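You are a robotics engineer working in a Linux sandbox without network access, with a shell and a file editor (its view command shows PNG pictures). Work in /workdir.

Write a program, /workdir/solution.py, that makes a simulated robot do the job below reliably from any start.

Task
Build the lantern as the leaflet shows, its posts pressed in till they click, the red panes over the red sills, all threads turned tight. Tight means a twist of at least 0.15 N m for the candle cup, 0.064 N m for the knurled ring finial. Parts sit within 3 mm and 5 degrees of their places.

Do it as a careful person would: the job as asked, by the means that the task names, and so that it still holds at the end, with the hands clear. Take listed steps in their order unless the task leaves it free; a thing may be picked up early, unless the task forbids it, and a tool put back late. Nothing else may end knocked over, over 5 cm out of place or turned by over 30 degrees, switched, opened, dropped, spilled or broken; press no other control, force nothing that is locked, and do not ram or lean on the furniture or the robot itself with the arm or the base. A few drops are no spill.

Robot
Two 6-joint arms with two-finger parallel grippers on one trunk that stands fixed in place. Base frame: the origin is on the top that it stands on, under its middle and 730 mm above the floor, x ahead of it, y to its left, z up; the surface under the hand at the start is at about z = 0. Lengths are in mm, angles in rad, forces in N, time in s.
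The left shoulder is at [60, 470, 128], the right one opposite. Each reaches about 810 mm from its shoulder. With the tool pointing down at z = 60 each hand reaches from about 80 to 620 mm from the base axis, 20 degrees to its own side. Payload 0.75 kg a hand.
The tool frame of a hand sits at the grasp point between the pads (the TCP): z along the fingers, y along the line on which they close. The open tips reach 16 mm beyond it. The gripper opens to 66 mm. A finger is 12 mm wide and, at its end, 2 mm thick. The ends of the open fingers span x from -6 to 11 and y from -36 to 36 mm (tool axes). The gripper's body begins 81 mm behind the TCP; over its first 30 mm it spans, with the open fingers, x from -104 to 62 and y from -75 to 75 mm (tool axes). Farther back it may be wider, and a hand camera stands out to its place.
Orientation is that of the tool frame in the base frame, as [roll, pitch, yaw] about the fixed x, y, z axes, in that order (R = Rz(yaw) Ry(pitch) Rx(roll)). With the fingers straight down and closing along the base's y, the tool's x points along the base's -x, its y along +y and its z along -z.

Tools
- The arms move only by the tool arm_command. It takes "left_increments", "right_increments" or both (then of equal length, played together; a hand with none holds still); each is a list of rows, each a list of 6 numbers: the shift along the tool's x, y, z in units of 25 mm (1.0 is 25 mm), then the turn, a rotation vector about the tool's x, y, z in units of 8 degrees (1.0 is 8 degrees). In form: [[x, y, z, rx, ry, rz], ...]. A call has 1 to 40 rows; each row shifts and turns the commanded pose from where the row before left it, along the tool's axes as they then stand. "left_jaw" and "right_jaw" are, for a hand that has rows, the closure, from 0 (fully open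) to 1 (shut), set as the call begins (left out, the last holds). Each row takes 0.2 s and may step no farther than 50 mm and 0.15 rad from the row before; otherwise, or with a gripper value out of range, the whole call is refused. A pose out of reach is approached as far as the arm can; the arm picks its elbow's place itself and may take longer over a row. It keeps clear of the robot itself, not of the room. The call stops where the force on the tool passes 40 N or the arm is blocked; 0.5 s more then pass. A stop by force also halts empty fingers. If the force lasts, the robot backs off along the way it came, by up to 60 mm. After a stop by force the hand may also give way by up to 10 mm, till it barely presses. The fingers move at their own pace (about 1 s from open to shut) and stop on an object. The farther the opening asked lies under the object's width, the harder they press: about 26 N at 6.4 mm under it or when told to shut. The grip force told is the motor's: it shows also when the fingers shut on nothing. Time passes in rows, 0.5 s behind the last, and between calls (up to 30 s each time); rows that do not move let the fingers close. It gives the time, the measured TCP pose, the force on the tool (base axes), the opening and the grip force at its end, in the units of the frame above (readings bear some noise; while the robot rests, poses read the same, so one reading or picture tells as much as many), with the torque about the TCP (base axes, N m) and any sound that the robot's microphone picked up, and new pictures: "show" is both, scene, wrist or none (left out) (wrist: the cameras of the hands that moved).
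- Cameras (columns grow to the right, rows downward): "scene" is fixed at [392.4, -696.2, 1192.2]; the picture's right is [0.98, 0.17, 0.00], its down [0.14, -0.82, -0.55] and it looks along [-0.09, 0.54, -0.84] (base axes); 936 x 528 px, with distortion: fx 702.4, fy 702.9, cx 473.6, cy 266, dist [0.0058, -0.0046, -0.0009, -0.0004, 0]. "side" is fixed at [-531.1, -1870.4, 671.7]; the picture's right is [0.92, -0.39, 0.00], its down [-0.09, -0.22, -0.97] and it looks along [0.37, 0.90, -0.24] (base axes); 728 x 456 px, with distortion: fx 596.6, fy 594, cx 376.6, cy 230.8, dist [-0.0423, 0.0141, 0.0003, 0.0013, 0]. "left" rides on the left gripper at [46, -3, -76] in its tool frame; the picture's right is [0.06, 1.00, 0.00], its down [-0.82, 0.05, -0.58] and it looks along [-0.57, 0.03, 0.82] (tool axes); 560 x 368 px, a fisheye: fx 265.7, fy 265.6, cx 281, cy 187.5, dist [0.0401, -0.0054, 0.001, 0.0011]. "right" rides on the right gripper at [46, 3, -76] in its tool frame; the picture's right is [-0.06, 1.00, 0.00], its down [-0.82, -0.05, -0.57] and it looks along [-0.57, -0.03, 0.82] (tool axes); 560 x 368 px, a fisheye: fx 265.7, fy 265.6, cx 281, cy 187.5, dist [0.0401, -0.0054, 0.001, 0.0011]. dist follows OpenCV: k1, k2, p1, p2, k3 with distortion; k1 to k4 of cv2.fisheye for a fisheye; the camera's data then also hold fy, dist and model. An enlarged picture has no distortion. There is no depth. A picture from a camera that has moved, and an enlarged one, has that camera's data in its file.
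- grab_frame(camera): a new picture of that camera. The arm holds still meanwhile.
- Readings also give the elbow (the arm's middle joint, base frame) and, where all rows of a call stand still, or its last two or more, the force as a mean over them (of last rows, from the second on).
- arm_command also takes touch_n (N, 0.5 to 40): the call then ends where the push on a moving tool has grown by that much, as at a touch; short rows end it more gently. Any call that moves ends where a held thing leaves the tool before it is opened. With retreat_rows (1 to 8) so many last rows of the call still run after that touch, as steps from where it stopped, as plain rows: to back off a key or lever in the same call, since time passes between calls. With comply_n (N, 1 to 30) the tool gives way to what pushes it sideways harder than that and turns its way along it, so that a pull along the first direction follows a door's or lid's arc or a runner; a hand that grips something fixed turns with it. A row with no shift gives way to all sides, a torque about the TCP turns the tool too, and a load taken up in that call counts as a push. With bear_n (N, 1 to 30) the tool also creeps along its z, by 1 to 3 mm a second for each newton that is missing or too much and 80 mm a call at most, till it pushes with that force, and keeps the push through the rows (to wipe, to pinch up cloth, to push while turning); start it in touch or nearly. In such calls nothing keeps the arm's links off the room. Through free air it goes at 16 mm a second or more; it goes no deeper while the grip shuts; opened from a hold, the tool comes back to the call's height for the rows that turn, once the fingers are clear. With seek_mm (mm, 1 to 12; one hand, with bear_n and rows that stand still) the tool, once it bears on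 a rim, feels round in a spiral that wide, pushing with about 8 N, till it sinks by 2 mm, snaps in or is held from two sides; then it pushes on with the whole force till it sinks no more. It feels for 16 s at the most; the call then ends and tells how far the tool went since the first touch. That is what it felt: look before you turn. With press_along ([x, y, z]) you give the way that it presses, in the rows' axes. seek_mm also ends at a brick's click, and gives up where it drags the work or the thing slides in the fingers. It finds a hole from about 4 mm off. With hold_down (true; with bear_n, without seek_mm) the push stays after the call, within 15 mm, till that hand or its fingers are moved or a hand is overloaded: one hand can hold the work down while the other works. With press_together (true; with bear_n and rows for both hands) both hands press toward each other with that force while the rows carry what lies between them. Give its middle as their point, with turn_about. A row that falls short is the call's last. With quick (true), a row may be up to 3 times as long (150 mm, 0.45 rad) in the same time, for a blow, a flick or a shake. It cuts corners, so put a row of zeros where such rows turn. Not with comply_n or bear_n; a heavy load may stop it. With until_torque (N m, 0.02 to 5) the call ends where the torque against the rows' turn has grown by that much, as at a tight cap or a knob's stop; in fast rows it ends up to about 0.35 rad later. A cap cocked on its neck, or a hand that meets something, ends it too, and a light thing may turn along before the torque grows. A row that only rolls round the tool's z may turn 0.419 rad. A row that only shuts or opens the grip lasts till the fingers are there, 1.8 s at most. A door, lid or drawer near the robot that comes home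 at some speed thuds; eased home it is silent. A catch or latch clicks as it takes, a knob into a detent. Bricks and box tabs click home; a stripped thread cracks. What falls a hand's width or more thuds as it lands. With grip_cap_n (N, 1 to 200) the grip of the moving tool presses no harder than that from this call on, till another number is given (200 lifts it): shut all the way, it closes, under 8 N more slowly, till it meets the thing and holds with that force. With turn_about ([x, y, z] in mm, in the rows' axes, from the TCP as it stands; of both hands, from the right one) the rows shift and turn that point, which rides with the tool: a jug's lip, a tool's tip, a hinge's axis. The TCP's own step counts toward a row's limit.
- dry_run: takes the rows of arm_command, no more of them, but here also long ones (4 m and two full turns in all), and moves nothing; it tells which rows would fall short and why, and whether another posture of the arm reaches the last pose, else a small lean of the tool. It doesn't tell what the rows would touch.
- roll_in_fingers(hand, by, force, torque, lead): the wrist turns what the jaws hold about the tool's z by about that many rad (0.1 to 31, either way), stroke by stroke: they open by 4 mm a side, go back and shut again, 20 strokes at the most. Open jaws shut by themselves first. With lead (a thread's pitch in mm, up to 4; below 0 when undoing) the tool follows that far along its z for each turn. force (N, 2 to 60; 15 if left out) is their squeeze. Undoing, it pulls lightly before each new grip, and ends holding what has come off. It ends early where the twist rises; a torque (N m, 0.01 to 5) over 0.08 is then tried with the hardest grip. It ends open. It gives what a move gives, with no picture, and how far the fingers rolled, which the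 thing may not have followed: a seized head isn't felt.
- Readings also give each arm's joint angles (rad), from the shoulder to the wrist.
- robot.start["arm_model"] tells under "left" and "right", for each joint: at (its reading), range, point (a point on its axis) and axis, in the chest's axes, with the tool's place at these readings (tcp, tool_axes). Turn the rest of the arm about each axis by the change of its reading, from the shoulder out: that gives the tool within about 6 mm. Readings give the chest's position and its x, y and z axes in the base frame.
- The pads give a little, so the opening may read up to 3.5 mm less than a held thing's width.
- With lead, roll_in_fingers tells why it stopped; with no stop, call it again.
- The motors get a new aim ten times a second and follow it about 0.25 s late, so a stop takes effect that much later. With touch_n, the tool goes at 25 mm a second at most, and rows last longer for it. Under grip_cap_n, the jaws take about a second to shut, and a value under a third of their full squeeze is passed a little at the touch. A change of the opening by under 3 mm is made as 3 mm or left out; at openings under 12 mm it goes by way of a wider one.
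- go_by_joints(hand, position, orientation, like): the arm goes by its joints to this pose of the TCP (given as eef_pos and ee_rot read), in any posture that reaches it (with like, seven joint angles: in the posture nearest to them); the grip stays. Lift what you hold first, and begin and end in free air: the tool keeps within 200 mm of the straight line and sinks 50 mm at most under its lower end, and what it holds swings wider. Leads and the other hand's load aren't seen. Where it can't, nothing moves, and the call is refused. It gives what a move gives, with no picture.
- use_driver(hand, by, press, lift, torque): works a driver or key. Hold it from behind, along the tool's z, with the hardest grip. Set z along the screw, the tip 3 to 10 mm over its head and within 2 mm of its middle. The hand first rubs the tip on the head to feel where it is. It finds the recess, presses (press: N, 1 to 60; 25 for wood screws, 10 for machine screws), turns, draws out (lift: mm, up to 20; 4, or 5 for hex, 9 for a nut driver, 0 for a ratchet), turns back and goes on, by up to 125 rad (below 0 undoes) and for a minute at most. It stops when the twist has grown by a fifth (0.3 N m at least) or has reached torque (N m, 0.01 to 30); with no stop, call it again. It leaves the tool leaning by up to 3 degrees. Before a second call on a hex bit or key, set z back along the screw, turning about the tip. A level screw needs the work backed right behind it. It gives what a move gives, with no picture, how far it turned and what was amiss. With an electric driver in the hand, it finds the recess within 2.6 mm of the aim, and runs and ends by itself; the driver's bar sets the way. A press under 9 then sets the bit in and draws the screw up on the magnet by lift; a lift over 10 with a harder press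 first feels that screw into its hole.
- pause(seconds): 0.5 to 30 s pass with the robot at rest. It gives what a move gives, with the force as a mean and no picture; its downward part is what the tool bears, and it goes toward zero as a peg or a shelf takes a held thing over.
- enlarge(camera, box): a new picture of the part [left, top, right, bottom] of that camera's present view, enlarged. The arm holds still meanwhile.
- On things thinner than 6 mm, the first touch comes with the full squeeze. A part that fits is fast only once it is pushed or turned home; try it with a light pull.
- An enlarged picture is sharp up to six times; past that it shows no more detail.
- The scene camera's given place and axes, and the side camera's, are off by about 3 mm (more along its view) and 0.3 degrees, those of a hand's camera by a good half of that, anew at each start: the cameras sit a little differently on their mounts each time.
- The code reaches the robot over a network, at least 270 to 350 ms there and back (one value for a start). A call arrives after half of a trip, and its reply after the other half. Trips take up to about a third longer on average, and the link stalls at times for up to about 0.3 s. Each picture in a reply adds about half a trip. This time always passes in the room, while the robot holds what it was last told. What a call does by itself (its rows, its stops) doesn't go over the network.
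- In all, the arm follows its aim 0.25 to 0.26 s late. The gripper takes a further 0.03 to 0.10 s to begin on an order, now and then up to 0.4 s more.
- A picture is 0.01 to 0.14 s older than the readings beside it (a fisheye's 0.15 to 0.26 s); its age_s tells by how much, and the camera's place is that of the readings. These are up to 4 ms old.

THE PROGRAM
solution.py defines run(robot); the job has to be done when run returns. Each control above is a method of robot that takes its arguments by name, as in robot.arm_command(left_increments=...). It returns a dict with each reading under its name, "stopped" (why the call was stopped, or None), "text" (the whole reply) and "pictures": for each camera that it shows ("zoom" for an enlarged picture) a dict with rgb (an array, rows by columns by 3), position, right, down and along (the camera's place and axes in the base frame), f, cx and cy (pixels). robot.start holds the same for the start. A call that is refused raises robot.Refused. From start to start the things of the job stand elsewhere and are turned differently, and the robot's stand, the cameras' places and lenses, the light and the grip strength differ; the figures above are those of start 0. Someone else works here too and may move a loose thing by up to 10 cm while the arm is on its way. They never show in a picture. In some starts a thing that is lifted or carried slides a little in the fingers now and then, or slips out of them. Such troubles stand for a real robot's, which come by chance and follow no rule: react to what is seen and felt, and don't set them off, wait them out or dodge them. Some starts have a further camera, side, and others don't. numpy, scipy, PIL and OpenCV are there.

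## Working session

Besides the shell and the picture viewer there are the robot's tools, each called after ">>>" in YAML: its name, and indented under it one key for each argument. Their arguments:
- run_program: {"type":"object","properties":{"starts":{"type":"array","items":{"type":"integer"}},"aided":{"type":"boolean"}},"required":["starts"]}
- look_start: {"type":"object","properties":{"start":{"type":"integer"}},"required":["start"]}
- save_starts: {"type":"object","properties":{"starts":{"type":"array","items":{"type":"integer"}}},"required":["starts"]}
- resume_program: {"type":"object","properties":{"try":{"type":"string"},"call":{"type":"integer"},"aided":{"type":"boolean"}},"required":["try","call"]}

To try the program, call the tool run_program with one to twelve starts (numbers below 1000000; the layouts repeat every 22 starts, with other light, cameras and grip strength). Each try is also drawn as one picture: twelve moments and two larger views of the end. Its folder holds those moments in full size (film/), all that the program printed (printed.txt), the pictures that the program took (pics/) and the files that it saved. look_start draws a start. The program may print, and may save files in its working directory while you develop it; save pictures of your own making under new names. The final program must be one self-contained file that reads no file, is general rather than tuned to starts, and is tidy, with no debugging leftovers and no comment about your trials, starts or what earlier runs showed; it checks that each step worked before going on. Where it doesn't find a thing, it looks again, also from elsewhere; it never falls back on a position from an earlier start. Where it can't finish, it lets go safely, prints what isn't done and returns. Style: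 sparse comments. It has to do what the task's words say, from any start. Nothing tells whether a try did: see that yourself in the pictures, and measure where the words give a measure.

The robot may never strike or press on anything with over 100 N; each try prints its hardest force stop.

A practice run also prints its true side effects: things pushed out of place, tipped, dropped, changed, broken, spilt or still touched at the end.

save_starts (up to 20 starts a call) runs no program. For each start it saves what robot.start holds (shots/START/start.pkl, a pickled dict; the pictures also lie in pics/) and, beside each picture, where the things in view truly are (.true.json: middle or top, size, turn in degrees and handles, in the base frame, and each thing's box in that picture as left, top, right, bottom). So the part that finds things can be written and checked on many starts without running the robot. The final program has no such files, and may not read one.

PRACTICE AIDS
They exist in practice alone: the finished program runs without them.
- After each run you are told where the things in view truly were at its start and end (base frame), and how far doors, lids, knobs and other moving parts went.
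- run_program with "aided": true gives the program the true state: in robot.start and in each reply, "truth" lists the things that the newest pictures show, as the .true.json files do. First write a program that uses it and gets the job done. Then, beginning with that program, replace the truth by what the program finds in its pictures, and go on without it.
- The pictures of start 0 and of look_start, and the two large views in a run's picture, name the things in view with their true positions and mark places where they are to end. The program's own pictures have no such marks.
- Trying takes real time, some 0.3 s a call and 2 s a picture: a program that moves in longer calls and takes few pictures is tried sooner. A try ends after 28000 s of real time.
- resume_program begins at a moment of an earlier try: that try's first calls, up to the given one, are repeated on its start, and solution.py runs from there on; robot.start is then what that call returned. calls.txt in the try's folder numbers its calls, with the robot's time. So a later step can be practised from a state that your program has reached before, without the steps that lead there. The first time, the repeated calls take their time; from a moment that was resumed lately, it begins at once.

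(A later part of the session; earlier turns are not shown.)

```bash
cd /workdir && cat src/g_bench.py src/h_find.py
```

```text
# ---------------------------------------------------------------- the bench: what stands where, and ways round it

FAR, UNSEEN_HEIGHT = 45.0, 135.0
ROOM = blocks_shape(500, ((-900, 900), (-900, 900), (-80, -BOARD_TOP)), ((400, 500), (-900, 900), (-20, 1000)),
                    ((315, 400), (-900, 310), (290, 400)), ((-900, 900), (580, 680), (-20, 1000)),
                    ((-900, -192), (536, 600), (332, 384)),
                    [(x, y, z) for x, z in ((176, -10), (325, 262), (380, 262), (380, -10)) for y in (-235, 235)])
MAST = blocks_shape(500, np.vstack([polygon(58, 8), polygon(58, 8, 110), polygon(40, 8, 700, at=(-60, 0, 0))]))
PEDESTAL = blocks_shape(500, np.vstack([polygon(108, 8, z) for z in (0, 20)]), ((-205, -70), (-50, 50), (0, 70)),
                        np.vstack([polygon(66, 8, z) for z in (0, 165)]))
# Balls (x, y, z, r) on a hand and at its arm's foot, which the robot keeps apart by its own readings.
HAND_GUARD, FOOT_GUARD = (np.vstack([balls, np.multiply(balls, [1, -1, 1, 1])]) for balls in (
    [(0, 34, -30, 42), (-3, 34, -83, 58), (42, 13, -120, 46), (-84, 41, -123, 17)], [(36, 24, 54, 65), (-19, 31, 57, 72)]))
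SIGHT = polar(1, -17 * DEG)[[1, 2, 0]]


class Thing:
    """firm: it may serve as a landmark; sunk: how deep it stands in a rack; last: where it was lost; home: where it was taken."""

    def __init__(self, name, shape, T=None, kind=None, firm=False, sunk=0.0):
        self.name, self.shape, self.T, self.kind, self.firm, self.sunk = name, shape, T, kind, firm, sunk
        self.placed, self.last, self.home = False, None, None

    def lose(self):
        self.T, self.last, self.firm = None, self.centre, False

    @property
    def figure(self):
        """Its shape without what depends on how far it has been screwed."""
        return KNURL if self.shape is FINIAL else self.shape

    @property
    def spin(self):
        """The covariance of a roll about its own axis that may have gone unseen."""
        return self.kind.spin * (self.kind is not POSTS or self.T[2, 2] < 0.9)

    @property
    def centre(self):
        return apply(self.T, self.shape.middle)

    @property
    def corners(self):
        return apply(self.T, self.shape.corners)


def kit_at(T):
    """The board with the things that have set places on it."""
    things = [Thing('board', BOARD, T, firm=True), Thing('base', BASE, T @ pose(rz(30 * DEG)), firm=True)]
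    things += [Thing('post', POST, T @ pose(rz(30 * DEG), (x, y, 0)), POSTS, True, POST_RACK[4]) for x, y in POST_HOLES]
    return things + [Thing('pane', PANE, T @ pose(ry(-1.5 * DEG), (x, y, 0)), PANES, False, PANE_RACK[4]) for x, y in PANE_SLOTS]


def models(things):
    return [(t.shape, t.T) for t in things]


def find_kit(view):
    """Where the board lies."""
    starts = shift(grid((300, 400), (-70, 40, 150), [BOARD_TOP]))
    fits = [Fit(view, models(kit_at(T)), T, (40, 40, 3, 0.004, 0.004, 0.12), effort=0) for T in starts]
    T = max(fits, key=lambda fit: fit.score).T
    return Fit(view, models(kit_at(T)), T, (6, 6, 5, 0.005, 0.005, 0.015)).T


def fit_widely(view, things, frame, sigma, wider, others, enough):
    """A fit within sigma or, if that is poor and this clearly better, one within a wider spread."""
    fit = Fit(view, things, frame, sigma, others)
    if fit.count > 15 and (fit.score < enough or fit.proof < 0.2):
        wide = Fit(view, things, frame, wider, others)
        return wide if wide.proof > 0.35 and wide.score + wide.proof > fit.score + fit.proof + 0.12 else fit
    return fit


def strain(Q, slack=0.0):
    """How awkward each posture is; endless where it passes the joints' limits by more than slack."""
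    room = np.minimum(Q - JOINT_LOW, JOINT_HIGH - Q)
    cost = 30 * (np.maximum(0.3 - room, 0) ** 2).sum(-1) + 0.6 * Q[..., 3] ** 2 + 0.3 * Q[..., 5] ** 2
    return np.where(room.min(-1) > -slack, cost, np.inf)


def cheapest(bounds, price, most=np.inf):
    """The lowest price and its index; prices are dear to work out, and none lies under its bound."""
    best = most, None
    for i in np.argsort(bounds):
        if bounds[i] >= best[0]:
            break
        cost = price(i)
        best = (cost, i) if cost < best[0] else best
    return best


def arc(a, b):
    return norm((b - a) * [400, 500, 350, 120, 200, 80])


class Bench:
    def __init__(self, robot):
        self.robot, self.things, self.heard = robot, [], set()
        self.arms = [Arm(robot, name, self.heard) for name in ('left', 'right')]
        self.random = np.random.default_rng(0)

    def other(self, arm):
        return self.arms[arm is self.arms[0]]

    def free_arm(self, at):
        """The arm to look at a place with."""
        arm = self.arms[int(at[1] < 0)]
        return self.other(arm) if arm.held else arm

    def standing(self, but=()):
        """All things whose place is known; those in a hand go with it."""
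        for arm in self.arms:
            if arm.held:
                arm.held.T = arm.tool() @ arm.hold
        return [t for t in self.things if t.T is not None and t not in but]

    # ------------------------------------------------------------ looking

    def picture(self, arm, points=None):
        """A picture from a hand, enlarged round some points if they are given."""
        arm.lens.T = arm.tool() @ arm.camera_on_tool()
        if points is None:
            view = View(self.robot.grab_frame(camera=arm.name)['pictures'][arm.name])
        else:
            view = View(self.robot.enlarge(camera=arm.name, box=arm.lens.box(points))['pictures']['zoom'])
        view.T, view.arm = arm.lens.T, arm
        view.blockers = [(s, inv(view.T) @ T, 1.5) for s, T in arm.parts()[3:] + self.other(arm).parts()]
        return view

    def look(self, arm, points=None, marks=None):
        """A picture whose camera has been placed by the things that stand firm in it."""
        view = self.picture(arm, points)
        marks = marks or [t for t in self.standing() if t.firm]
        frame, spread, others = shift(arm.tool()[:3, 3]), 1.5 * arm.spread(), models(self.standing(marks))
        fit = fit_widely(view, models(marks), frame, spread, 2 * spread, others, 0.6 if points is None else 0.75)
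        view.placed = fit.sound and fit.count > 40
        view.cov = carry(fit.cov if view.placed else spread, frame, np.eye(4))
        if view.placed:
            view.T = inv(fit.M) @ view.T
            arm.learn(view.T, fit.info)
        return view

    def vantage(self, arm, points, distance=220, rise=60 * DEG, company=None, shun=(), doubt=np.eye(3)):
        """Takes a hand's camera to where it sees these points well, if it is not at such a place already.

        It avoids looking from the side of the places in shun, or along a direction in which doubt passes 1."""
        centre = points.mean(0)
        yaw, lean, far = grid(np.arange(-90, 91, 15) * DEG, np.arange(-60, 91, 15) * DEG, (0.85, 1, 1.25, 1.6)).T
        T = pose(down(yaw + heading(centre - arm.chain.shoulder), lean), centre)
        Q = np.vstack([arm.q, arm.solve(T @ shift(-arm.mount[:3, 3] - distance * far[:, None] * SIGHT))])
        eyes = apply(arm.tool(Q), arm.mount[:3, 3])
        sight = unit(centre - eyes)
        bounds = strain(Q) + 3 * np.abs(np.log(norm(centre - eyes) / distance)) + arc(arm.q, Q) / 400
        bounds += 10 * (np.arcsin(-sight[:, 2]) - rise) ** 2
        bounds += sum(8 * np.maximum(np.abs(sight @ unit(centre - eye)) - 0.6, 0) for eye in shun)
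        bounds -= 3 * np.log(np.minimum((sight @ np.linalg.inv(doubt) * sight).sum(1), 1))
        if any(t.T is None for t in self.things):
            bounds[arm.tool(Q)[:, 2, 3] < UNSEEN_HEIGHT] = np.inf
        bounds[0] += -1 if sight[0] @ arm.tool()[:3, :3] @ SIGHT > np.cos(13 * DEG) else np.inf
        screens = self.other(arm).parts() + models(t for t in self.standing() if norm(t.centre - centre) > 1)

        def price(i):
            if self.clearance(arm, Q[i], company=company).min() < (16 if i == 0 else 22):
                return np.inf
            hidden = [s.hides(apply(inv(U), eyes[i]), apply(inv(U), points), -1) for s, U in screens]
            return bounds[i] - 5 * np.log(1 - 0.98 * np.any(hidden, 0).mean())

        best = cheapest(bounds, price)[1]
        if best is None:
            raise Trouble('no place to look from')
        if best:
            self.travel(arm, Q[best], jaw=None if arm.held else JAW)

    def face(self, arm, corners, distance, rise, shun=()):
        """Takes a hand's camera to where it sees a thing's broad side."""
        self.vantage(arm, corners, distance, rise, shun=shun, doubt=np.cov(corners.T) / 400 + np.eye(3) / 2)

    # ------------------------------------------------------------ keeping clear

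    def clearance(self, arm, Q, opening=None, but=(), company=None, laden=True):
        """The room round the arm at each set of joint angles; company stands in for the other arm."""
        Q, other = np.reshape(Q, (-1, 6)), self.other(arm)
        parts = arm.parts(Q, opening) + ([(arm.held.shape, arm.tool(Q) @ arm.hold)] if arm.held and laden else [])
        P = np.concatenate([apply(T, shape.points) for shape, T in parts], 1)
        berth = np.repeat([12, 10, 5, 0, 0, 0][:len(parts)], [len(shape.points) for shape, T in parts])
        hand = berth < 10
        least = UPPER_ARM.distance(apply(inv(parts[0][1]), P[:, hand]).reshape(-1, 3), FAR).reshape(len(Q), -1).min(1)
        apart = norm(apply(inv(arm.foot) @ arm.chain.fk(Q), HAND_GUARD[:, :3])[:, :, None] - FOOT_GUARD[:, :3])
        least = np.minimum(least, 0.7 * (apart - HAND_GUARD[:, 3:] - FOOT_GUARD[:, 3]).min((1, 2)))
        obstacles = models(self.standing([*but, arm.held, other.held])) + [(ROOM, self.things[0].T), (MAST, np.eye(4))]
        obstacles += [(PEDESTAL, a.foot) for a in self.arms]
        for shape, T in obstacles + (other.bulk() if company is None else company):
            near = norm(P - apply(T, shape.middle)) < norm(shape.high - shape.middle) + FAR
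            near &= hand | (shape is not PEDESTAL)
            if near.any():
                d = np.full(near.shape, 2 * FAR)
                d[near] = shape.distance(apply(inv(T), P[near]), FAR + 12)
                least = np.minimum(least, (d - berth).min(1))
        return np.minimum(least, FAR)

    def route(self, arm, goal, opening=None, margin=20):
        """A path of joint angles from here to the goal that keeps clear of everything, or None."""
        ends = np.array([arm.q, goal])
        openings = {arm.opening, arm.opening if opening is None else opening}

        def room(Q):
            return np.min([self.clearance(arm, Q, o) for o in openings], 0)

        tips, tight = arm.tool(ends)[:, :3, 3], room(ends)

        def free(a, b):
            Q = np.linspace(a, b, int(arc(a, b) / 16) + 2)
            for part in (Q[2::5], Q):
                needed = (tight - 1.5 + 0.15 * norm(arm.tool(part)[:, None, :3, 3] - tips)).min(1)
                if len(part) and (room(part) < np.minimum(margin, needed)).any():
                    return False
            return True

        if free(*ends):
            return [goal]
        trees = [[[ends[0]]], [[ends[1]]]]
        for attempt in range(160):
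            tree, rest = trees[attempt % 2], trees[1 - attempt % 2]
            branch = tree[self.random.integers(len(tree))] if attempt > 20 else tree[0]
            wide = min(1.0, attempt // 2 / 20)
            rise = shift(EZ * self.random.uniform(40, 110)) @ arm.tool(branch[-1])
            via = arm.solve(rise) + wide * self.random.normal(size=6) * [0.25, 0.15, 0.25, 0.2, 0.3, 0.4]
            via = np.clip(via, JOINT_LOW, JOINT_HIGH)
            if free(branch[-1], via):
                tree.append(branch + [via])
                for other in sorted(rest, key=lambda b: arc(b[-1], via))[:3]:
                    if free(via, other[-1]):
                        path = tree[-1] + other[::-1]
                        return (path[::-1] if attempt % 2 else path)[1:]

    def travel(self, arm, goal, jaw=None, insist=True):
        """Takes an arm through free air to these joint angles; the other one makes way if it has to."""
        other = self.other(arm)
        arm.bias = np.eye(4)
        path = self.route(arm, goal, jaw)
        if path is None and insist:
            self.park(other)
            path = self.route(arm, goal, jaw)
        path = path or self.route(arm, goal, jaw, 8)
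        if path is None:
            raise Trouble('no clear way for the %s arm' % arm.name)
        arm.follow(path, jaw=jaw)

    def park(self, arm):
        at = np.array([350, np.sign(arm.chain.shoulder[1]) * 340, 270])
        goal = arm.solve(pose(down(heading(at - arm.chain.shoulder), 15 * DEG), at))
        if arc(arm.q, goal) > 40:
            self.travel(arm, goal, insist=False)

    def make_way(self, arm, Q):
        """Parks the other arm if it is where this one is going to be."""
        other = self.other(arm)
        if self.clearance(other, other.q, company=[p for q in Q for p in arm.bulk(q)]).min() < 16:
            self.park(other)


# ---------------------------------------------------------------- finding loose parts

CELL = 90.0
CELLS = grid(np.arange(30, 650, CELL), np.arange(-585, 650, CELL), [0])
LOOKOUTS = np.array([(440, 420, 0), (250, 440, 0), (170, 290, 0), (200, 70, 0), (170, -120, 0), (190, -350, 0),
                     (420, -330, 0), (400, -60, 0), (400, 140, 0), (420, 560, 0), (300, -520, 0), (60, 100, 0)], float)
FLOWERS = np.vstack([polygon(14.5, 16)[:, ::-1] + EZ * z for z in (27.8, 72.2)])  # by turns on and between the petals


def shows_pane(view, T):
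    """Any bare corner fits a pane's outline, so its face has to be red or else to bear the dark flowers."""
    red, green, _ = view.tones(apply(T, FLOWERS))
    return np.median(red - green) > 0.65 or np.median(red[1::2] - red[::2]) > 0.15


def slide_scores(view, shape, T, slides, spread):
    """How well a shape's outline fits, in its poorer directions above all, at each of many shifts."""
    size = shape.size * view.scale(T[:3, 3])
    P, D, weight = outline(view, shape, T, (), max(3, size / 16), bare=True)
    uv, _, normal = normals(view, P, D)
    slant = heading(normal)
    slopes = np.array([view.project(P + e) - view.project(P - e) for e in (EX, EY)], np.float32) / 2
    u, v = np.moveaxis((uv + 0.5).astype(np.float32) + np.tensordot(slides[:, :2].astype(np.float32), slopes, 1), -1, 0)
    u, v = np.clip(u, 0, view.size[0] - 1).astype(int), np.clip(v, 0, view.size[1] - 1).astype(int)
    met = edge_maps(view, spread)[np.round(slant * 8 / np.pi).astype(int) % 8, v, u] / 100
    sectors = weight[:, None] * np.cos(slant[:, None] - around(4) / 2) ** 8
    return np.sqrt(np.maximum(met @ (sectors / (sectors.sum(0) + 1)), 0)).mean(1) ** 2


class Finder(Bench):
    def ground(self, p):
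        """The height of what a thing at p would lie on."""
        at, tiers = apply(inv(self.things[0].T), p)[..., :2], ((0, 0, *BOARD.high[:2], BOARD_TOP), POST_RACK, PANE_RACK)
        return sum(height * (np.abs(at - [x, y]) < [dx, dy]).all(-1) for x, y, dx, dy, height in tiers)

    def screens(self, but=()):
        """All known solids that may stand between a camera and the table."""
        fixed = [(ROOM, self.things[0].T), (MAST, np.eye(4))] + [(PEDESTAL, a.foot) for a in self.arms]
        return models(self.standing(but)) + fixed

    def in_sight(self, view, P, but=()):
        eye = view.T[:3, 3]
        seen = view.inside(view.project(P), 6) & (unit(P - eye) @ view.T[:3, 2] > 0.4) & (norm(P - eye) < 560)
        for shape, T in self.screens(but) + [(s, view.T @ U) for s, U, _ in view.blockers]:
            if seen.any():
                seen[seen] = ~shape.hides(apply(inv(T), eye), apply(inv(T), P[seen]), 0)
        return seen

    def lying_way(self, thing, R, at, ground):
        """The pose in which a thing rests, turned by R, with its middle over a point."""
        return pose(R, np.r_[(at - R @ thing.shape.middle)[:2], ground - (thing.shape.corners @ R[2]).min()])

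    def resting_poses(self, view, thing, places, width):
        """Poses in which a thing may rest within squares round some places; those that suit a picture best come first."""
        shape, found = thing.shape, []
        for at in places:
            step = max(shape.size / 40, 2.2 / view.scale(at))
            slides = grid(*[np.arange(-width / 2, width / 2, step)] * 2, [0])
            spots = (at + slides) * [1, 1, 0]
            slides = slides[self.in_sight(view, spots + np.outer(self.ground(spots) + 15, EZ), [thing])]
            spread = next((s for s in (2.5, 4, 6) if step * view.scale(at) < s), 10)
            for ground in np.unique(self.ground(at + slides)):
                some = slides[self.ground(at + slides) == ground]
                for R in thing.kind.rests:
                    T = self.lying_way(thing, R, at, ground)
                    scores = slide_scores(view, shape, T, some, spread)
                    found.append((scores.max(), shift(some[scores.argmax()]) @ T))
        return [T for _, T in sorted(found, key=lambda f: -f[0])[:80]]

    def guesses(self, view, thing, poses, crowd=4):
        """Fits of a thing from some of these poses, at most crowd of them at one place; the best first."""
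        shape, fits, others = thing.shape, [], self.screens([thing])
        for T in poses:
            frame = T @ shift(shape.middle)
            near = [f.frame for f in fits if norm(f.frame[:3, 3] - frame[:3, 3]) < shape.size / 2]
            if len(fits) < 14 and len(near) < crowd and sum(F[:3, 2] @ T[:3, 2] > 0 for F in near) < 0.7 * crowd:
                propped = carry([0, 0, shape.size / 20, 0, 0, 0], pose(pointing(apply(inv(frame), view.T[:3, 3]))), np.eye(4))
                cov = covariance((3, 3, 3, 0.1, 0.1, 0.12)) + thing.kind.spin + propped
                fits.append(Fit(view, [(shape, T)], frame, cov, others, effort=0))
        fits = [f for f in fits if f.count > 15 and not self.taken(f.centre) and (shape is not PANE or shows_pane(view, f.T))]
        return sorted(fits, key=lambda f: -f.merit)

    def closer(self, arm, thing, T):
        """Fits of a thing near pose T in an enlarged picture."""
        at = apply(T, thing.shape.middle)
        view = self.picture(arm, at + np.vstack([1.3 * (apply(T, thing.shape.corners) - at), polygon(40, 8)]))
        return self.guesses(view, thing, [T] + self.resting_poses(view, thing, [at], 30), 8)

    def taken(self, at):
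        return any(t.kind and norm(t.centre - at) < 20 for t in self.standing())

    def hunches(self, arm, view, thing):
        """Likely finds of a thing in a hand's picture that also stand up in enlarged ones."""
        tried, found = [], []
        for guess in self.guesses(view, thing, self.resting_poses(view, thing, CELLS, CELL)):
            if guess.proof > 0.33 and len(tried) < 2 and all(norm(guess.centre - p) > 20 for p in tried):
                tried.append(guess.centre)
                fits = self.closer(arm, thing, guess.T)
                if fits and fits[0].merit > 0.45:
                    found.append((thing, fits))
        return found

    def agreed(self, thing, first, second):
        """Of the fits in two pictures, the one that holds best in both: its merit and the pose that they agree on."""
        found, others = [], self.screens([thing])
        for fits, view in ((first, second[0].view), (second, first[0].view)):
            for fit in fits[:3]:
                frame = fit.T @ shift(thing.shape.middle)
                cov = carry(4 * fit.cov, fit.frame, frame) + covariance(np.repeat([1.5, 0.015], 3))
                again = Fit(view, [(thing.shape, fit.T)], frame, cov, others)
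                found.append(((fit.merit + again.merit) / 2, again.T))
        return max(found, key=lambda f: f[0])

    def confirm(self, arm, thing, hunches):
        """Accepts a find if it is borne out from another side."""
        hunch = hunches[0]
        if self.taken(hunch.centre):
            return
        self.face(arm, apply(hunch.T, thing.shape.corners), 240, 55 * DEG, [hunch.view.T[:3, 3]])
        self.look(arm)
        fits = self.closer(arm, thing, hunch.T)
        merit, T = self.agreed(thing, hunches, fits) if fits else (0, None)
        if merit > 0.5:
            thing.T, thing.sunk = T, 0.0

    def search(self, things, near=None):
        """Looks over the table from one place after another till these things are found."""
        lookouts = LOOKOUTS if near is None else np.vstack([near * [1, 1, 0], LOOKOUTS[np.argsort(norm(LOOKOUTS - near))]])
        for rise in (75 * DEG, 50 * DEG):
            for at in lookouts:
                missing = [thing for thing in things if thing.T is None]
                if not missing:
                    return
                arm = self.free_arm(at)
                with suppress(Trouble):
                    self.vantage(arm, polygon(60, 8, 20, at=at), 290, rise)
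                    view = self.look(arm)
                    hunches = [hunch for thing in missing for hunch in self.hunches(arm, view, thing)]
                    for thing, hunch in sorted(hunches, key=lambda h: -h[1][0].merit):
                        if thing.T is None:
                            self.confirm(arm, thing, hunch)
```

```bash
cd /workdir && cat src/i_hands.py
```

```text
# ---------------------------------------------------------------- taking and placing

STANDOFF, LIFT, HOVER, THIN = 45.0, 24.0, 14.0, 5.0
GAPES = 18, 13, 8
SLIP = np.array([2.5, 1, 2.5, 0.015, 0.045, 0.015])


def spare(width, more=GAPES[0]):
    return min(width + more, JAW)


class Seat:
    """Where a part belongs on its carrier, in any of some poses.

    Coming down, the part meets it at height depth, is caught below height entry, and is let go at height drop or lower."""

    def __init__(self, carrier, local, depth=0.0, entry=0.0, width=20.0, within=1.0, drop=0.0, threaded=False):
        self.carrier, self.local, self.width, self.within = carrier, local, width, within
        self.depth, self.entry, self.drop, self.rise = depth, entry, drop, depth + HOVER - drop
        self.final, self.threaded, self.part, self.tight = carrier.placed, threaded, None, False

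    @property
    def poses(self):
        return self.carrier.T @ self.local

    def mouth(self, more=0.0):
        """Points round the place where the part goes in."""
        r = self.width + more
        return self.poses[0][:3, 3] + np.vstack([polygon(r, 6, self.depth + z) for z in (1 - 0.4 * more, 0.5 * r + 10)])

    def error(self, T):
        """How far pose T is from the nearest of the seat's; a round part may be turned any way."""
        errors = gap(self.poses, T)
        return errors[norm(errors[:, 3:]).argmin()] * [1, 1, 1, 1, 1, len(self.local) <= 6]

    def nearest(self, T):
        return moved(T, -self.error(T))

    def has_caught(self, T):
        error = self.error(T)
        return error[2] < self.entry and norm(error[:2]) < 4 and norm(error[3:]) < 8 * DEG


class Hands(Finder):
    def lantern(self):
        return [t for t in self.things if t.placed]

    def holder(self):
        return next((arm for arm in self.arms if arm.held), None)

    def stations(self, arm, tools, rise, slack=0.0):
        """Joint angles for coming in along the fingers, gripping and lifting, and how awkward they are."""
        Q = arm.solve(np.stack([tools @ shift(-EZ * d) for d in (STANDOFF, STANDOFF / 2, 0)]
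                               + [shift(EZ * h) @ tools for h in (rise / 2, rise)], -3))
        smooth = np.abs(np.diff(Q, axis=-2)).max((-1, -2)) < 0.7
        return Q, np.where(smooth, strain(Q, slack).max(-1), np.inf)

    def best_turn(self, arm, thing, tools, width, rise, least=0.5, slack=0.0):
        (Q, bounds), opening = self.stations(arm, tools, rise, slack), spare(width, GAPES[-1])

        def price(i):
            room = self.clearance(arm, Q[i, 2], opening, [thing], [], False)[0]
            if room > least:
                room = min(room, self.clearance(arm, Q[i], opening, [thing], [], False).min())
            return bounds[i] + 30 / (room - least + 2) if room > least else np.inf
        return cheapest(bounds, price)

    def gape(self, arm, Q, thing, width):
        """The opening that leaves the fingers most room, between a thing and what lies round it."""
        def room(opening):
            return min((opening - width) / 2, self.clearance(arm, Q, opening, [thing], [], False).min() + 4)
        return max((spare(width, more) for more in GAPES), key=lambda opening: room(opening) + 0.05 * opening)

    def plan(self, thing, seat, most=UNFIT):
        """The cost of the arm and grip that best serve a thing both where it lies and at a seat, and that choice."""
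        kind, choices = thing.kind, []
        lowered = shift(EZ * seat.drop) @ seat.poses
        for arm in self.arms:
            for G, width, cost in () if arm.held else kind.grips:
                cost = cost if seat.final else min(0.3 * cost, 2)
                if cost < UNFIT:
                    ends = (thing.T @ kind.turns @ G, width, thing.sunk + LIFT), (lowered @ G, width, seat.rise)
                    bound = cost + sum(self.stations(arm, e[0], e[2])[1].min() for e in ends)
                    choices.append([bound, cost, arm, G, width, ends])

        def price(i):
            _, cost, arm, G, width, ends = choices[i]
            there, turn = self.best_turn(arm, thing, *ends[0])
            choices[i][3] = None if turn is None else kind.turns[turn] @ G
            return np.inf if turn is None else cost + there + self.best_turn(arm, thing, *ends[1])[0]

        cost, best = cheapest([c[0] for c in choices], price, most)
        return cost, best is not None and choices[best][2:5]

    def refit(self, thing, view, sigma, shape=None):
        frame = shift(thing.centre)
        cov = covariance(sigma) + carry(thing.spin, thing.T, frame) * (not shape)
        return Fit(view, [(shape or thing.shape, thing.T)], frame, cov, models(self.standing([thing])))

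    def approach(self, thing, arm, G, width):
        """Brings the open fingers close before a thing, measuring it on the way; gives the grip as it then lies."""
        Q, giver = self.stations(arm, thing.T @ G, thing.sunk + LIFT)[0], self.holder()
        if not giver:
            self.make_way(arm, Q)
        self.travel(arm, Q[0], jaw=self.gape(arm, Q[:3], thing, width))
        thing.firm = False
        for back, sigma in ((STANDOFF, 4), (18, 1.5)):
            if back < STANDOFF:
                arm.slide(thing.T @ G @ shift(-EZ * back))
            fit = self.refit(thing, self.look(arm), sigma * np.array([1, 1, 0.7, 0.01, 0.01, 0.02]))
            if fit.sound or (width < THIN and fit.score > 0.5):
                roll = rotvec(thing.T[:3, :3].T @ fit.T[:3, :3])[2] * thing.spin.any()
                thing.T, G = fit.T, pose(rz(-roll)) @ G
            elif width > THIN:  # a thin thing, seen on edge, may not show at all
                thing.lose()
                raise Trouble('the %s is not where it was' % thing.name)
            if giver:
                giver.hold = inv(giver.tool()) @ thing.T
            if norm(gap(arm.tool(), thing.T @ G @ shift(-EZ * back))[:3]) > 4:
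                arm.slide(thing.T @ G @ shift(-EZ * back))
        return G

    def note_home(self, thing):
        board = self.things[0]
        thing.home = Seat(board, inv(board.T) @ thing.T @ thing.kind.turns, thing.sunk, thing.sunk - 3, 30)

    def take(self, thing, arm, G, width):
        G, giver = self.approach(thing, arm, G, width), self.holder()
        by_tips = thing.kind is PANES and abs(apply(G, PAD)[0]) > 2
        arm.slide(thing.T @ G, pace=6)
        arm.settle(thing.T @ G, within=(1.5, 1.5, (0.7 if by_tips else 1.5) * DEG), tries=3)
        if by_tips:
            arm.follow([arm.q], push=-EZ * 10)
        arm.grip(0)
        if abs(arm.opening - width + 1.5) > 4 or arm.opening < 0.3:
            thing.lose()
            raise Trouble('the fingers missed the %s' % thing.name)
        if thing.kind is not PANES:
            self.note_home(thing)
        miss = gap(np.eye(4), inv(thing.T @ G @ shift(PAD)) @ arm.tool() @ shift(PAD)) * [1, 0, 1, 0, 1, 0]
        arm.held, arm.hold, arm.least_opening = thing, inv(G @ motion(shift(PAD), miss)), max(arm.opening - 5, 0.3)
        arm.first_hold = arm.hold
        if giver:
            giver.held = None
            giver.grip(spare(giver.opening))
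            self.withdraw(giver)
        arm.slide(shift(EZ * (thing.sunk + LIFT)) @ arm.tool(), pace=8)
        self.inspect(arm)

    def slip(self, arm, share=1.0):
        """The covariance of a slip in the fingers, along the held thing's axes."""
        return carry(share * SLIP, shift(PAD), arm.hold)

    def gauge(self, arm, view, noise, slips=3):
        """Corrects the held thing's pose by a picture that may be off by noise; tells whether it was seen."""
        arm.hold_doubt = arm.hold_doubt + arm.held.spin
        others, T, doubt = models(self.standing([arm.held])), arm.held.T, arm.hold_doubt + noise
        fit = fit_widely(view, [(arm.held.shape, T)], T, doubt, doubt + self.slip(arm, slips), others, 0.75)
        if fit.sound:
            gain = np.eye(6) - noise @ fit.prior
            arm.hold = arm.hold @ motion(np.eye(4), gain @ fit.x)
            arm.hold_doubt = gain @ noise + gain @ fit.cov @ gain.T
        return fit.sound

    def inspect(self, arm, marks=None):
        """Measures the held thing afresh in the hand's own picture, unless that shows only its edge."""
        view, arm.hold_doubt = self.look(arm, marks=marks), self.slip(arm)
        if arm.opening > THIN:
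            self.gauge(arm, view, covariance(np.repeat([0.3, 0.003], 3)))
        arm.hold_doubt += carry(2 * view.cov, np.eye(4), arm.tool() @ arm.hold) + covariance(np.repeat([1, 0.005], 3))

    def watch(self, arm, seat):
        """Measures the held thing from the other hand, which goes round to a side that settles what is in doubt."""
        other, T, shun = self.other(arm), arm.tool() @ arm.hold, []
        arm.hold_doubt += covariance(np.repeat([0.25, 0.002], 3))
        doubt = T[:3, :3] @ arm.hold_doubt[:3, :3] @ T[:3, :3].T / (0.7 * seat.within) ** 2
        Q = self.stations(arm, shift(EZ * seat.drop) @ seat.nearest(T) @ inv(arm.hold), seat.rise)[0]
        company = [part for q in (arm.q, *Q[::2]) for part in arm.bulk(q)]
        for attempt in range(3):
            self.vantage(other, seat.mouth(), 190 + seat.width, 30 * DEG, company, shun, doubt)
            view = self.look(other, seat.mouth(35), seat.final and self.lantern())
            shun.append(view.T[:3, 3])
            sight, skew = pose(pointing(T[:3, 3] - shun[-1]), T[:3, 3]), 0.8 / seat.width
            if view.placed and self.gauge(arm, view, carry([0.25, 0.25, 4, skew, skew, 0.002], sight, T), 3 + attempt):
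                return arm.tool() @ arm.hold
        raise Trouble('the %s cannot be seen at its place' % arm.held.name)

    def bring(self, arm, seat):
        """Takes the held thing over its seat; gives the pose chosen for it."""
        tools = shift(EZ * seat.drop) @ seat.poses @ inv(arm.hold)
        turn = self.best_turn(arm, arm.held, tools, arm.opening, seat.rise, -2, 0.1)[1]
        if turn is None:
            raise Trouble('the %s cannot be put in as it is held' % arm.held.name)
        Q = self.stations(arm, tools[turn], seat.rise)[0]
        self.make_way(arm, Q)
        self.travel(arm, Q[-1])
        return seat.poses[turn]

    def line_up(self, arm, seat, point):
        """Steers the held thing, by eye, to just over a point that is given from its seat."""
        self.inspect(arm, seat.final and self.lantern())
        for attempt in range(9):
            T, before, lax = self.watch(arm, seat), arm.q, max(attempt / 3, 1)
            if seat.threaded and seat.has_caught(T):
                return
            error, fall = seat.error(T) - np.r_[point, 0, 0, 0], arm.jacobian(arm.hold[:3, 3])[:, 1]
            aside = norm(error[:2] - fall[:2] / fall[2] * error[2])
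            if aside > lax * seat.within or not 1 < error[2] < 9.5 or norm(error[3:]) > lax * 1.2 * DEG:
                if error[2] < 0.5:
                    arm.slide(shift(EZ * (5 - error[2])) @ arm.tool(), pace=6)
                goal = shift(point) @ seat.nearest(T) @ inv(arm.hold)
                if error[2] > 11 or aside > 8:
                    arm.slide(shift(EZ * 7) @ goal, pace=6)
                arm.settle(goal, arm.hold[:3, 3], above=5.5, within=(0.6 * seat.within, 1.8, 0.7 * DEG))
            if arm.q is before and np.linalg.eigvalsh(arm.hold_doubt[:3, :3])[-1] < (lax * seat.within) ** 2:
                return
        raise Trouble('the %s cannot be lined up' % arm.held.name)

    def enters(self, arm, seat):
        """Dips the thing that has been lined up, and tells whether its seat has taken it."""
        funnel = seat.depth - seat.entry
        for excess, tolerance in ((2.5 + 0.35 * funnel, np.inf), (4, seat.within + 0.15 * funnel)):
            error = seat.error(arm.tool() @ arm.hold)
            if error[2] > seat.entry - 0.3 and norm(error[:2]) < tolerance:
                arm.dip(error[2] - seat.entry + excess)
        arm.hold_doubt += self.slip(arm, 0.3)
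        T = self.watch(arm, seat)
        if seat.has_caught(T) and seat.entry > 40:
            arm.slide(shift(EZ * (seat.entry - 22)) @ seat.nearest(T) @ inv(arm.hold), pace=5, free=False)
            arm.hold_doubt += self.slip(arm, 0.3)
            T = shift(EZ * 12) @ self.watch(arm, seat)
        return seat.has_caught(T)

    def insert(self, arm, seat):
        """Starts the held thing into its seat; where it sticks, it is raised and tried a little to one side."""
        error = seat.error(arm.tool() @ arm.hold)
        if norm(error[:2]) > 15 or norm(error[3:]) > 10 * DEG or error[2] > seat.depth + HOVER:
            self.bring(arm, seat)
        for attempt in range(6):
            self.line_up(arm, seat, polar(min(0.4 * attempt, 1.2), 2.4 * attempt, seat.depth))
            hovering = arm.tool()
            with suppress(Trouble):
                if self.enters(arm, seat):
                    return
            arm.slide(hovering, pace=6, free=False)
        raise Trouble('the %s does not go in' % arm.held.name)

    def lower(self, arm, seat):
        """Guides a thing that has entered its seat down, as far as the fingers have room."""
        T = arm.tool() @ arm.hold
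        heights = np.linspace(seat.error(T)[2], 0.5, 30)
        tools = shift(EZ * heights[:, None]) @ seat.nearest(T) @ inv(arm.hold)
        room = self.clearance(arm, arm.solve(tools), spare(arm.opening), laden=False)
        last = np.cumprod((room > 2.5) | (heights >= min(seat.drop, heights[0])) | (not seat.drop)).sum() - 1
        if heights[0] - heights[last] > 1.5:
            arm.slide(tools[last], pace=5, free=False)

    def release(self, arm):
        thing = arm.held
        thing.T, thing.sunk, arm.held = arm.tool() @ arm.hold, 0.0, None
        return thing

    def let_go(self, arm, seat):
        seat.part = self.release(arm)
        seat.part.sunk = seat.depth
        arm.grip(self.gape(arm, arm.q, seat.part, arm.opening))

    def withdraw(self, arm):
        ends = arm.tool() @ shift(np.outer(np.arange(5, STANDOFF + 1, 5), -EZ))
        arm.slide(ends[max(np.cumprod(within_limits(arm.solve(ends), 0.08)).sum() - 1, 0)])

    def set_down(self, arm, seat):
        if seat.depth:
            self.insert(arm, seat)
            self.lower(arm, seat)
        else:
            goal = self.bring(arm, seat)
            for height, pace in ((6, 6), (0, 3)):
                self.inspect(arm)
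                arm.slide(shift(EZ * height) @ goal @ inv(arm.hold), pace)
            arm.settle(goal @ inv(arm.hold), within=(2, 1, 2 * DEG), tries=2)
        self.let_go(arm, seat)
        self.withdraw(arm)

    def plan_among(self, things, *job):
        """The plan for a time when these things will be standing."""
        present, self.things = self.things, things
        result = self.plan(*job)
        self.things = present
        return result

    def roomy_spots(self, thing, coming=()):
        spots = grid(np.arange(120, 500, 30), np.arange(-420, 450, 30), [30])
        solids = [(shape, T) for shape, T in self.screens([thing]) + models(coming) if shape not in (ROOM, BOARD)]
        room = np.min([shape.distance(apply(inv(T), spots), 200) for shape, T in solids], 0)
        rim = polygon(norm(thing.kind.lies[0][:2] @ (thing.shape.high - thing.shape.middle)) + 15, 8)
        level = np.ptp([self.ground(spots + step) for step in rim], axis=0) == 0
        chosen = []
        for spot in spots[np.argsort(norm(spots - [200, 0, 0]) / 8 - np.minimum(room, 110) * level)]:
            if len(chosen) < 6 and all(norm(spot - other) > 55 for other in chosen):
                chosen.append(spot)
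        return chosen

    def stop_at(self, thing, at, ways):
        board, poses = self.things[0], [self.lying_way(thing, R, at, self.ground(at)) @ thing.kind.turns for R in ways]
        return Seat(board, inv(board.T) @ np.vstack(poses))

    def lay_out(self, thing, seat, coming=()):
        """Lays a thing down in a roomy place, so that it can be taken in a grip that serves its seat."""
        T, best = thing.T, (UNFIT, None, None)
        for at in self.roomy_spots(thing, coming):
            for R in thing.kind.lies:
                stop = self.stop_at(thing, at, [R])
                thing.T = stop.poses[0]
                later, choice = self.plan_among([*self.things, *coming], thing, seat, best[0])
                thing.T = T
                if choice:
                    first, choice = self.plan(thing, stop, best[0] - later)
                    best = (first + later, choice, stop) if choice else best
            if best[1]:
                self.take(thing, *best[1])
                return self.set_down(best[1][0], best[2])
        raise Trouble('no way to grip the %s' % thing.name)

    def hold_out(self, arm, air):
        """Holds a pane where the other hand gets at its free end best; gives all that this hand then has to mind."""
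        if apply(inv(arm.hold), PAD)[2] > 0.6 * PANE_HEIGHT:  # it is the same either way up
            arm.hold = arm.first_hold = arm.hold @ pose(rx(np.pi), 2 * PANE.middle)
        usual = min(PANES.grips, key=lambda grip: grip[2])[0]
        Q = arm.solve(air.poses @ inv(arm.hold))
        costs = strain(Q) + self.stations(self.other(arm), air.poses[:, None] @ PANES.turns @ usual, LIFT)[1].min(1)
        best = cheapest(costs, lambda i: costs[i] if self.clearance(arm, Q[i], company=[]) > 25 else np.inf)[1]
        if best is None:
            raise Trouble('no room to hand the %s over' % arm.held.name)
        with suppress(Trouble):
            arm.slide(shift(EZ * max(150 - arm.tool()[2, 3], 1)) @ arm.tool())
        self.make_way(arm, Q[[best]])
        self.travel(arm, Q[best])
        return self.standing() + [Thing('hand', *part) for part in arm.parts()]

    def hand_over(self, thing, seat):
        """Takes a fallen pane any way it can be taken, and passes it from hand to hand till the grip serves its seat."""
        yaw, tilt, roll, y = grid(around(12), np.arange(35, 100, 20) * DEG, around(4), (-200, -120, 0)).T
        poses = pose(rz(yaw) @ ry(tilt) @ rz(roll), np.outer(y, EY) + [310, 0, 235]) @ shift(-thing.shape.middle)
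        air = Seat(self.things[0], inv(self.things[0].T) @ poses)
        choice, air.final = self.plan(thing, air)[1], True
        for attempt in range(3):
            if not choice:
                break
            self.take(thing, *choice)
            present = self.hold_out(choice[0], air)
            choice = self.plan_among(present, thing, seat)[1]
            if choice:
                return self.take(thing, *choice)
            choice = self.plan_among(present, thing, air)[1]
        raise Trouble('no way to grip the %s' % thing.name)

    def put_aside(self, arm):
        """Puts the held thing back where it came from, or else on any free spot."""
        thing = arm.held
        for stop in [thing.home] + [self.stop_at(thing, at, thing.kind.lies) for at in self.roomy_spots(thing)]:
            with suppress(Trouble):
                return self.set_down(arm, stop)
            self.free(arm)
            if not arm.held:
                return

    def free(self, arm):
        """After a mishap: finds out whether the hand still holds its part, and backs an empty one away."""
        if arm.held:
            with suppress(Trouble):
                arm.grip(0)
            if arm.opening < max(arm.least_opening / 2, 0.3):
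                self.release(arm).lose()
            elif arm.opening < THIN:
                arm.hold = arm.first_hold
            arm.least_opening = max(arm.opening - 5, 0.3)
        if not arm.held and (arm.opening < JAW - 1 or self.clearance(arm, arm.q)[0] < 12):
            with suppress(Trouble):
                arm.grip(spare(arm.opening))
                self.withdraw(arm)
```

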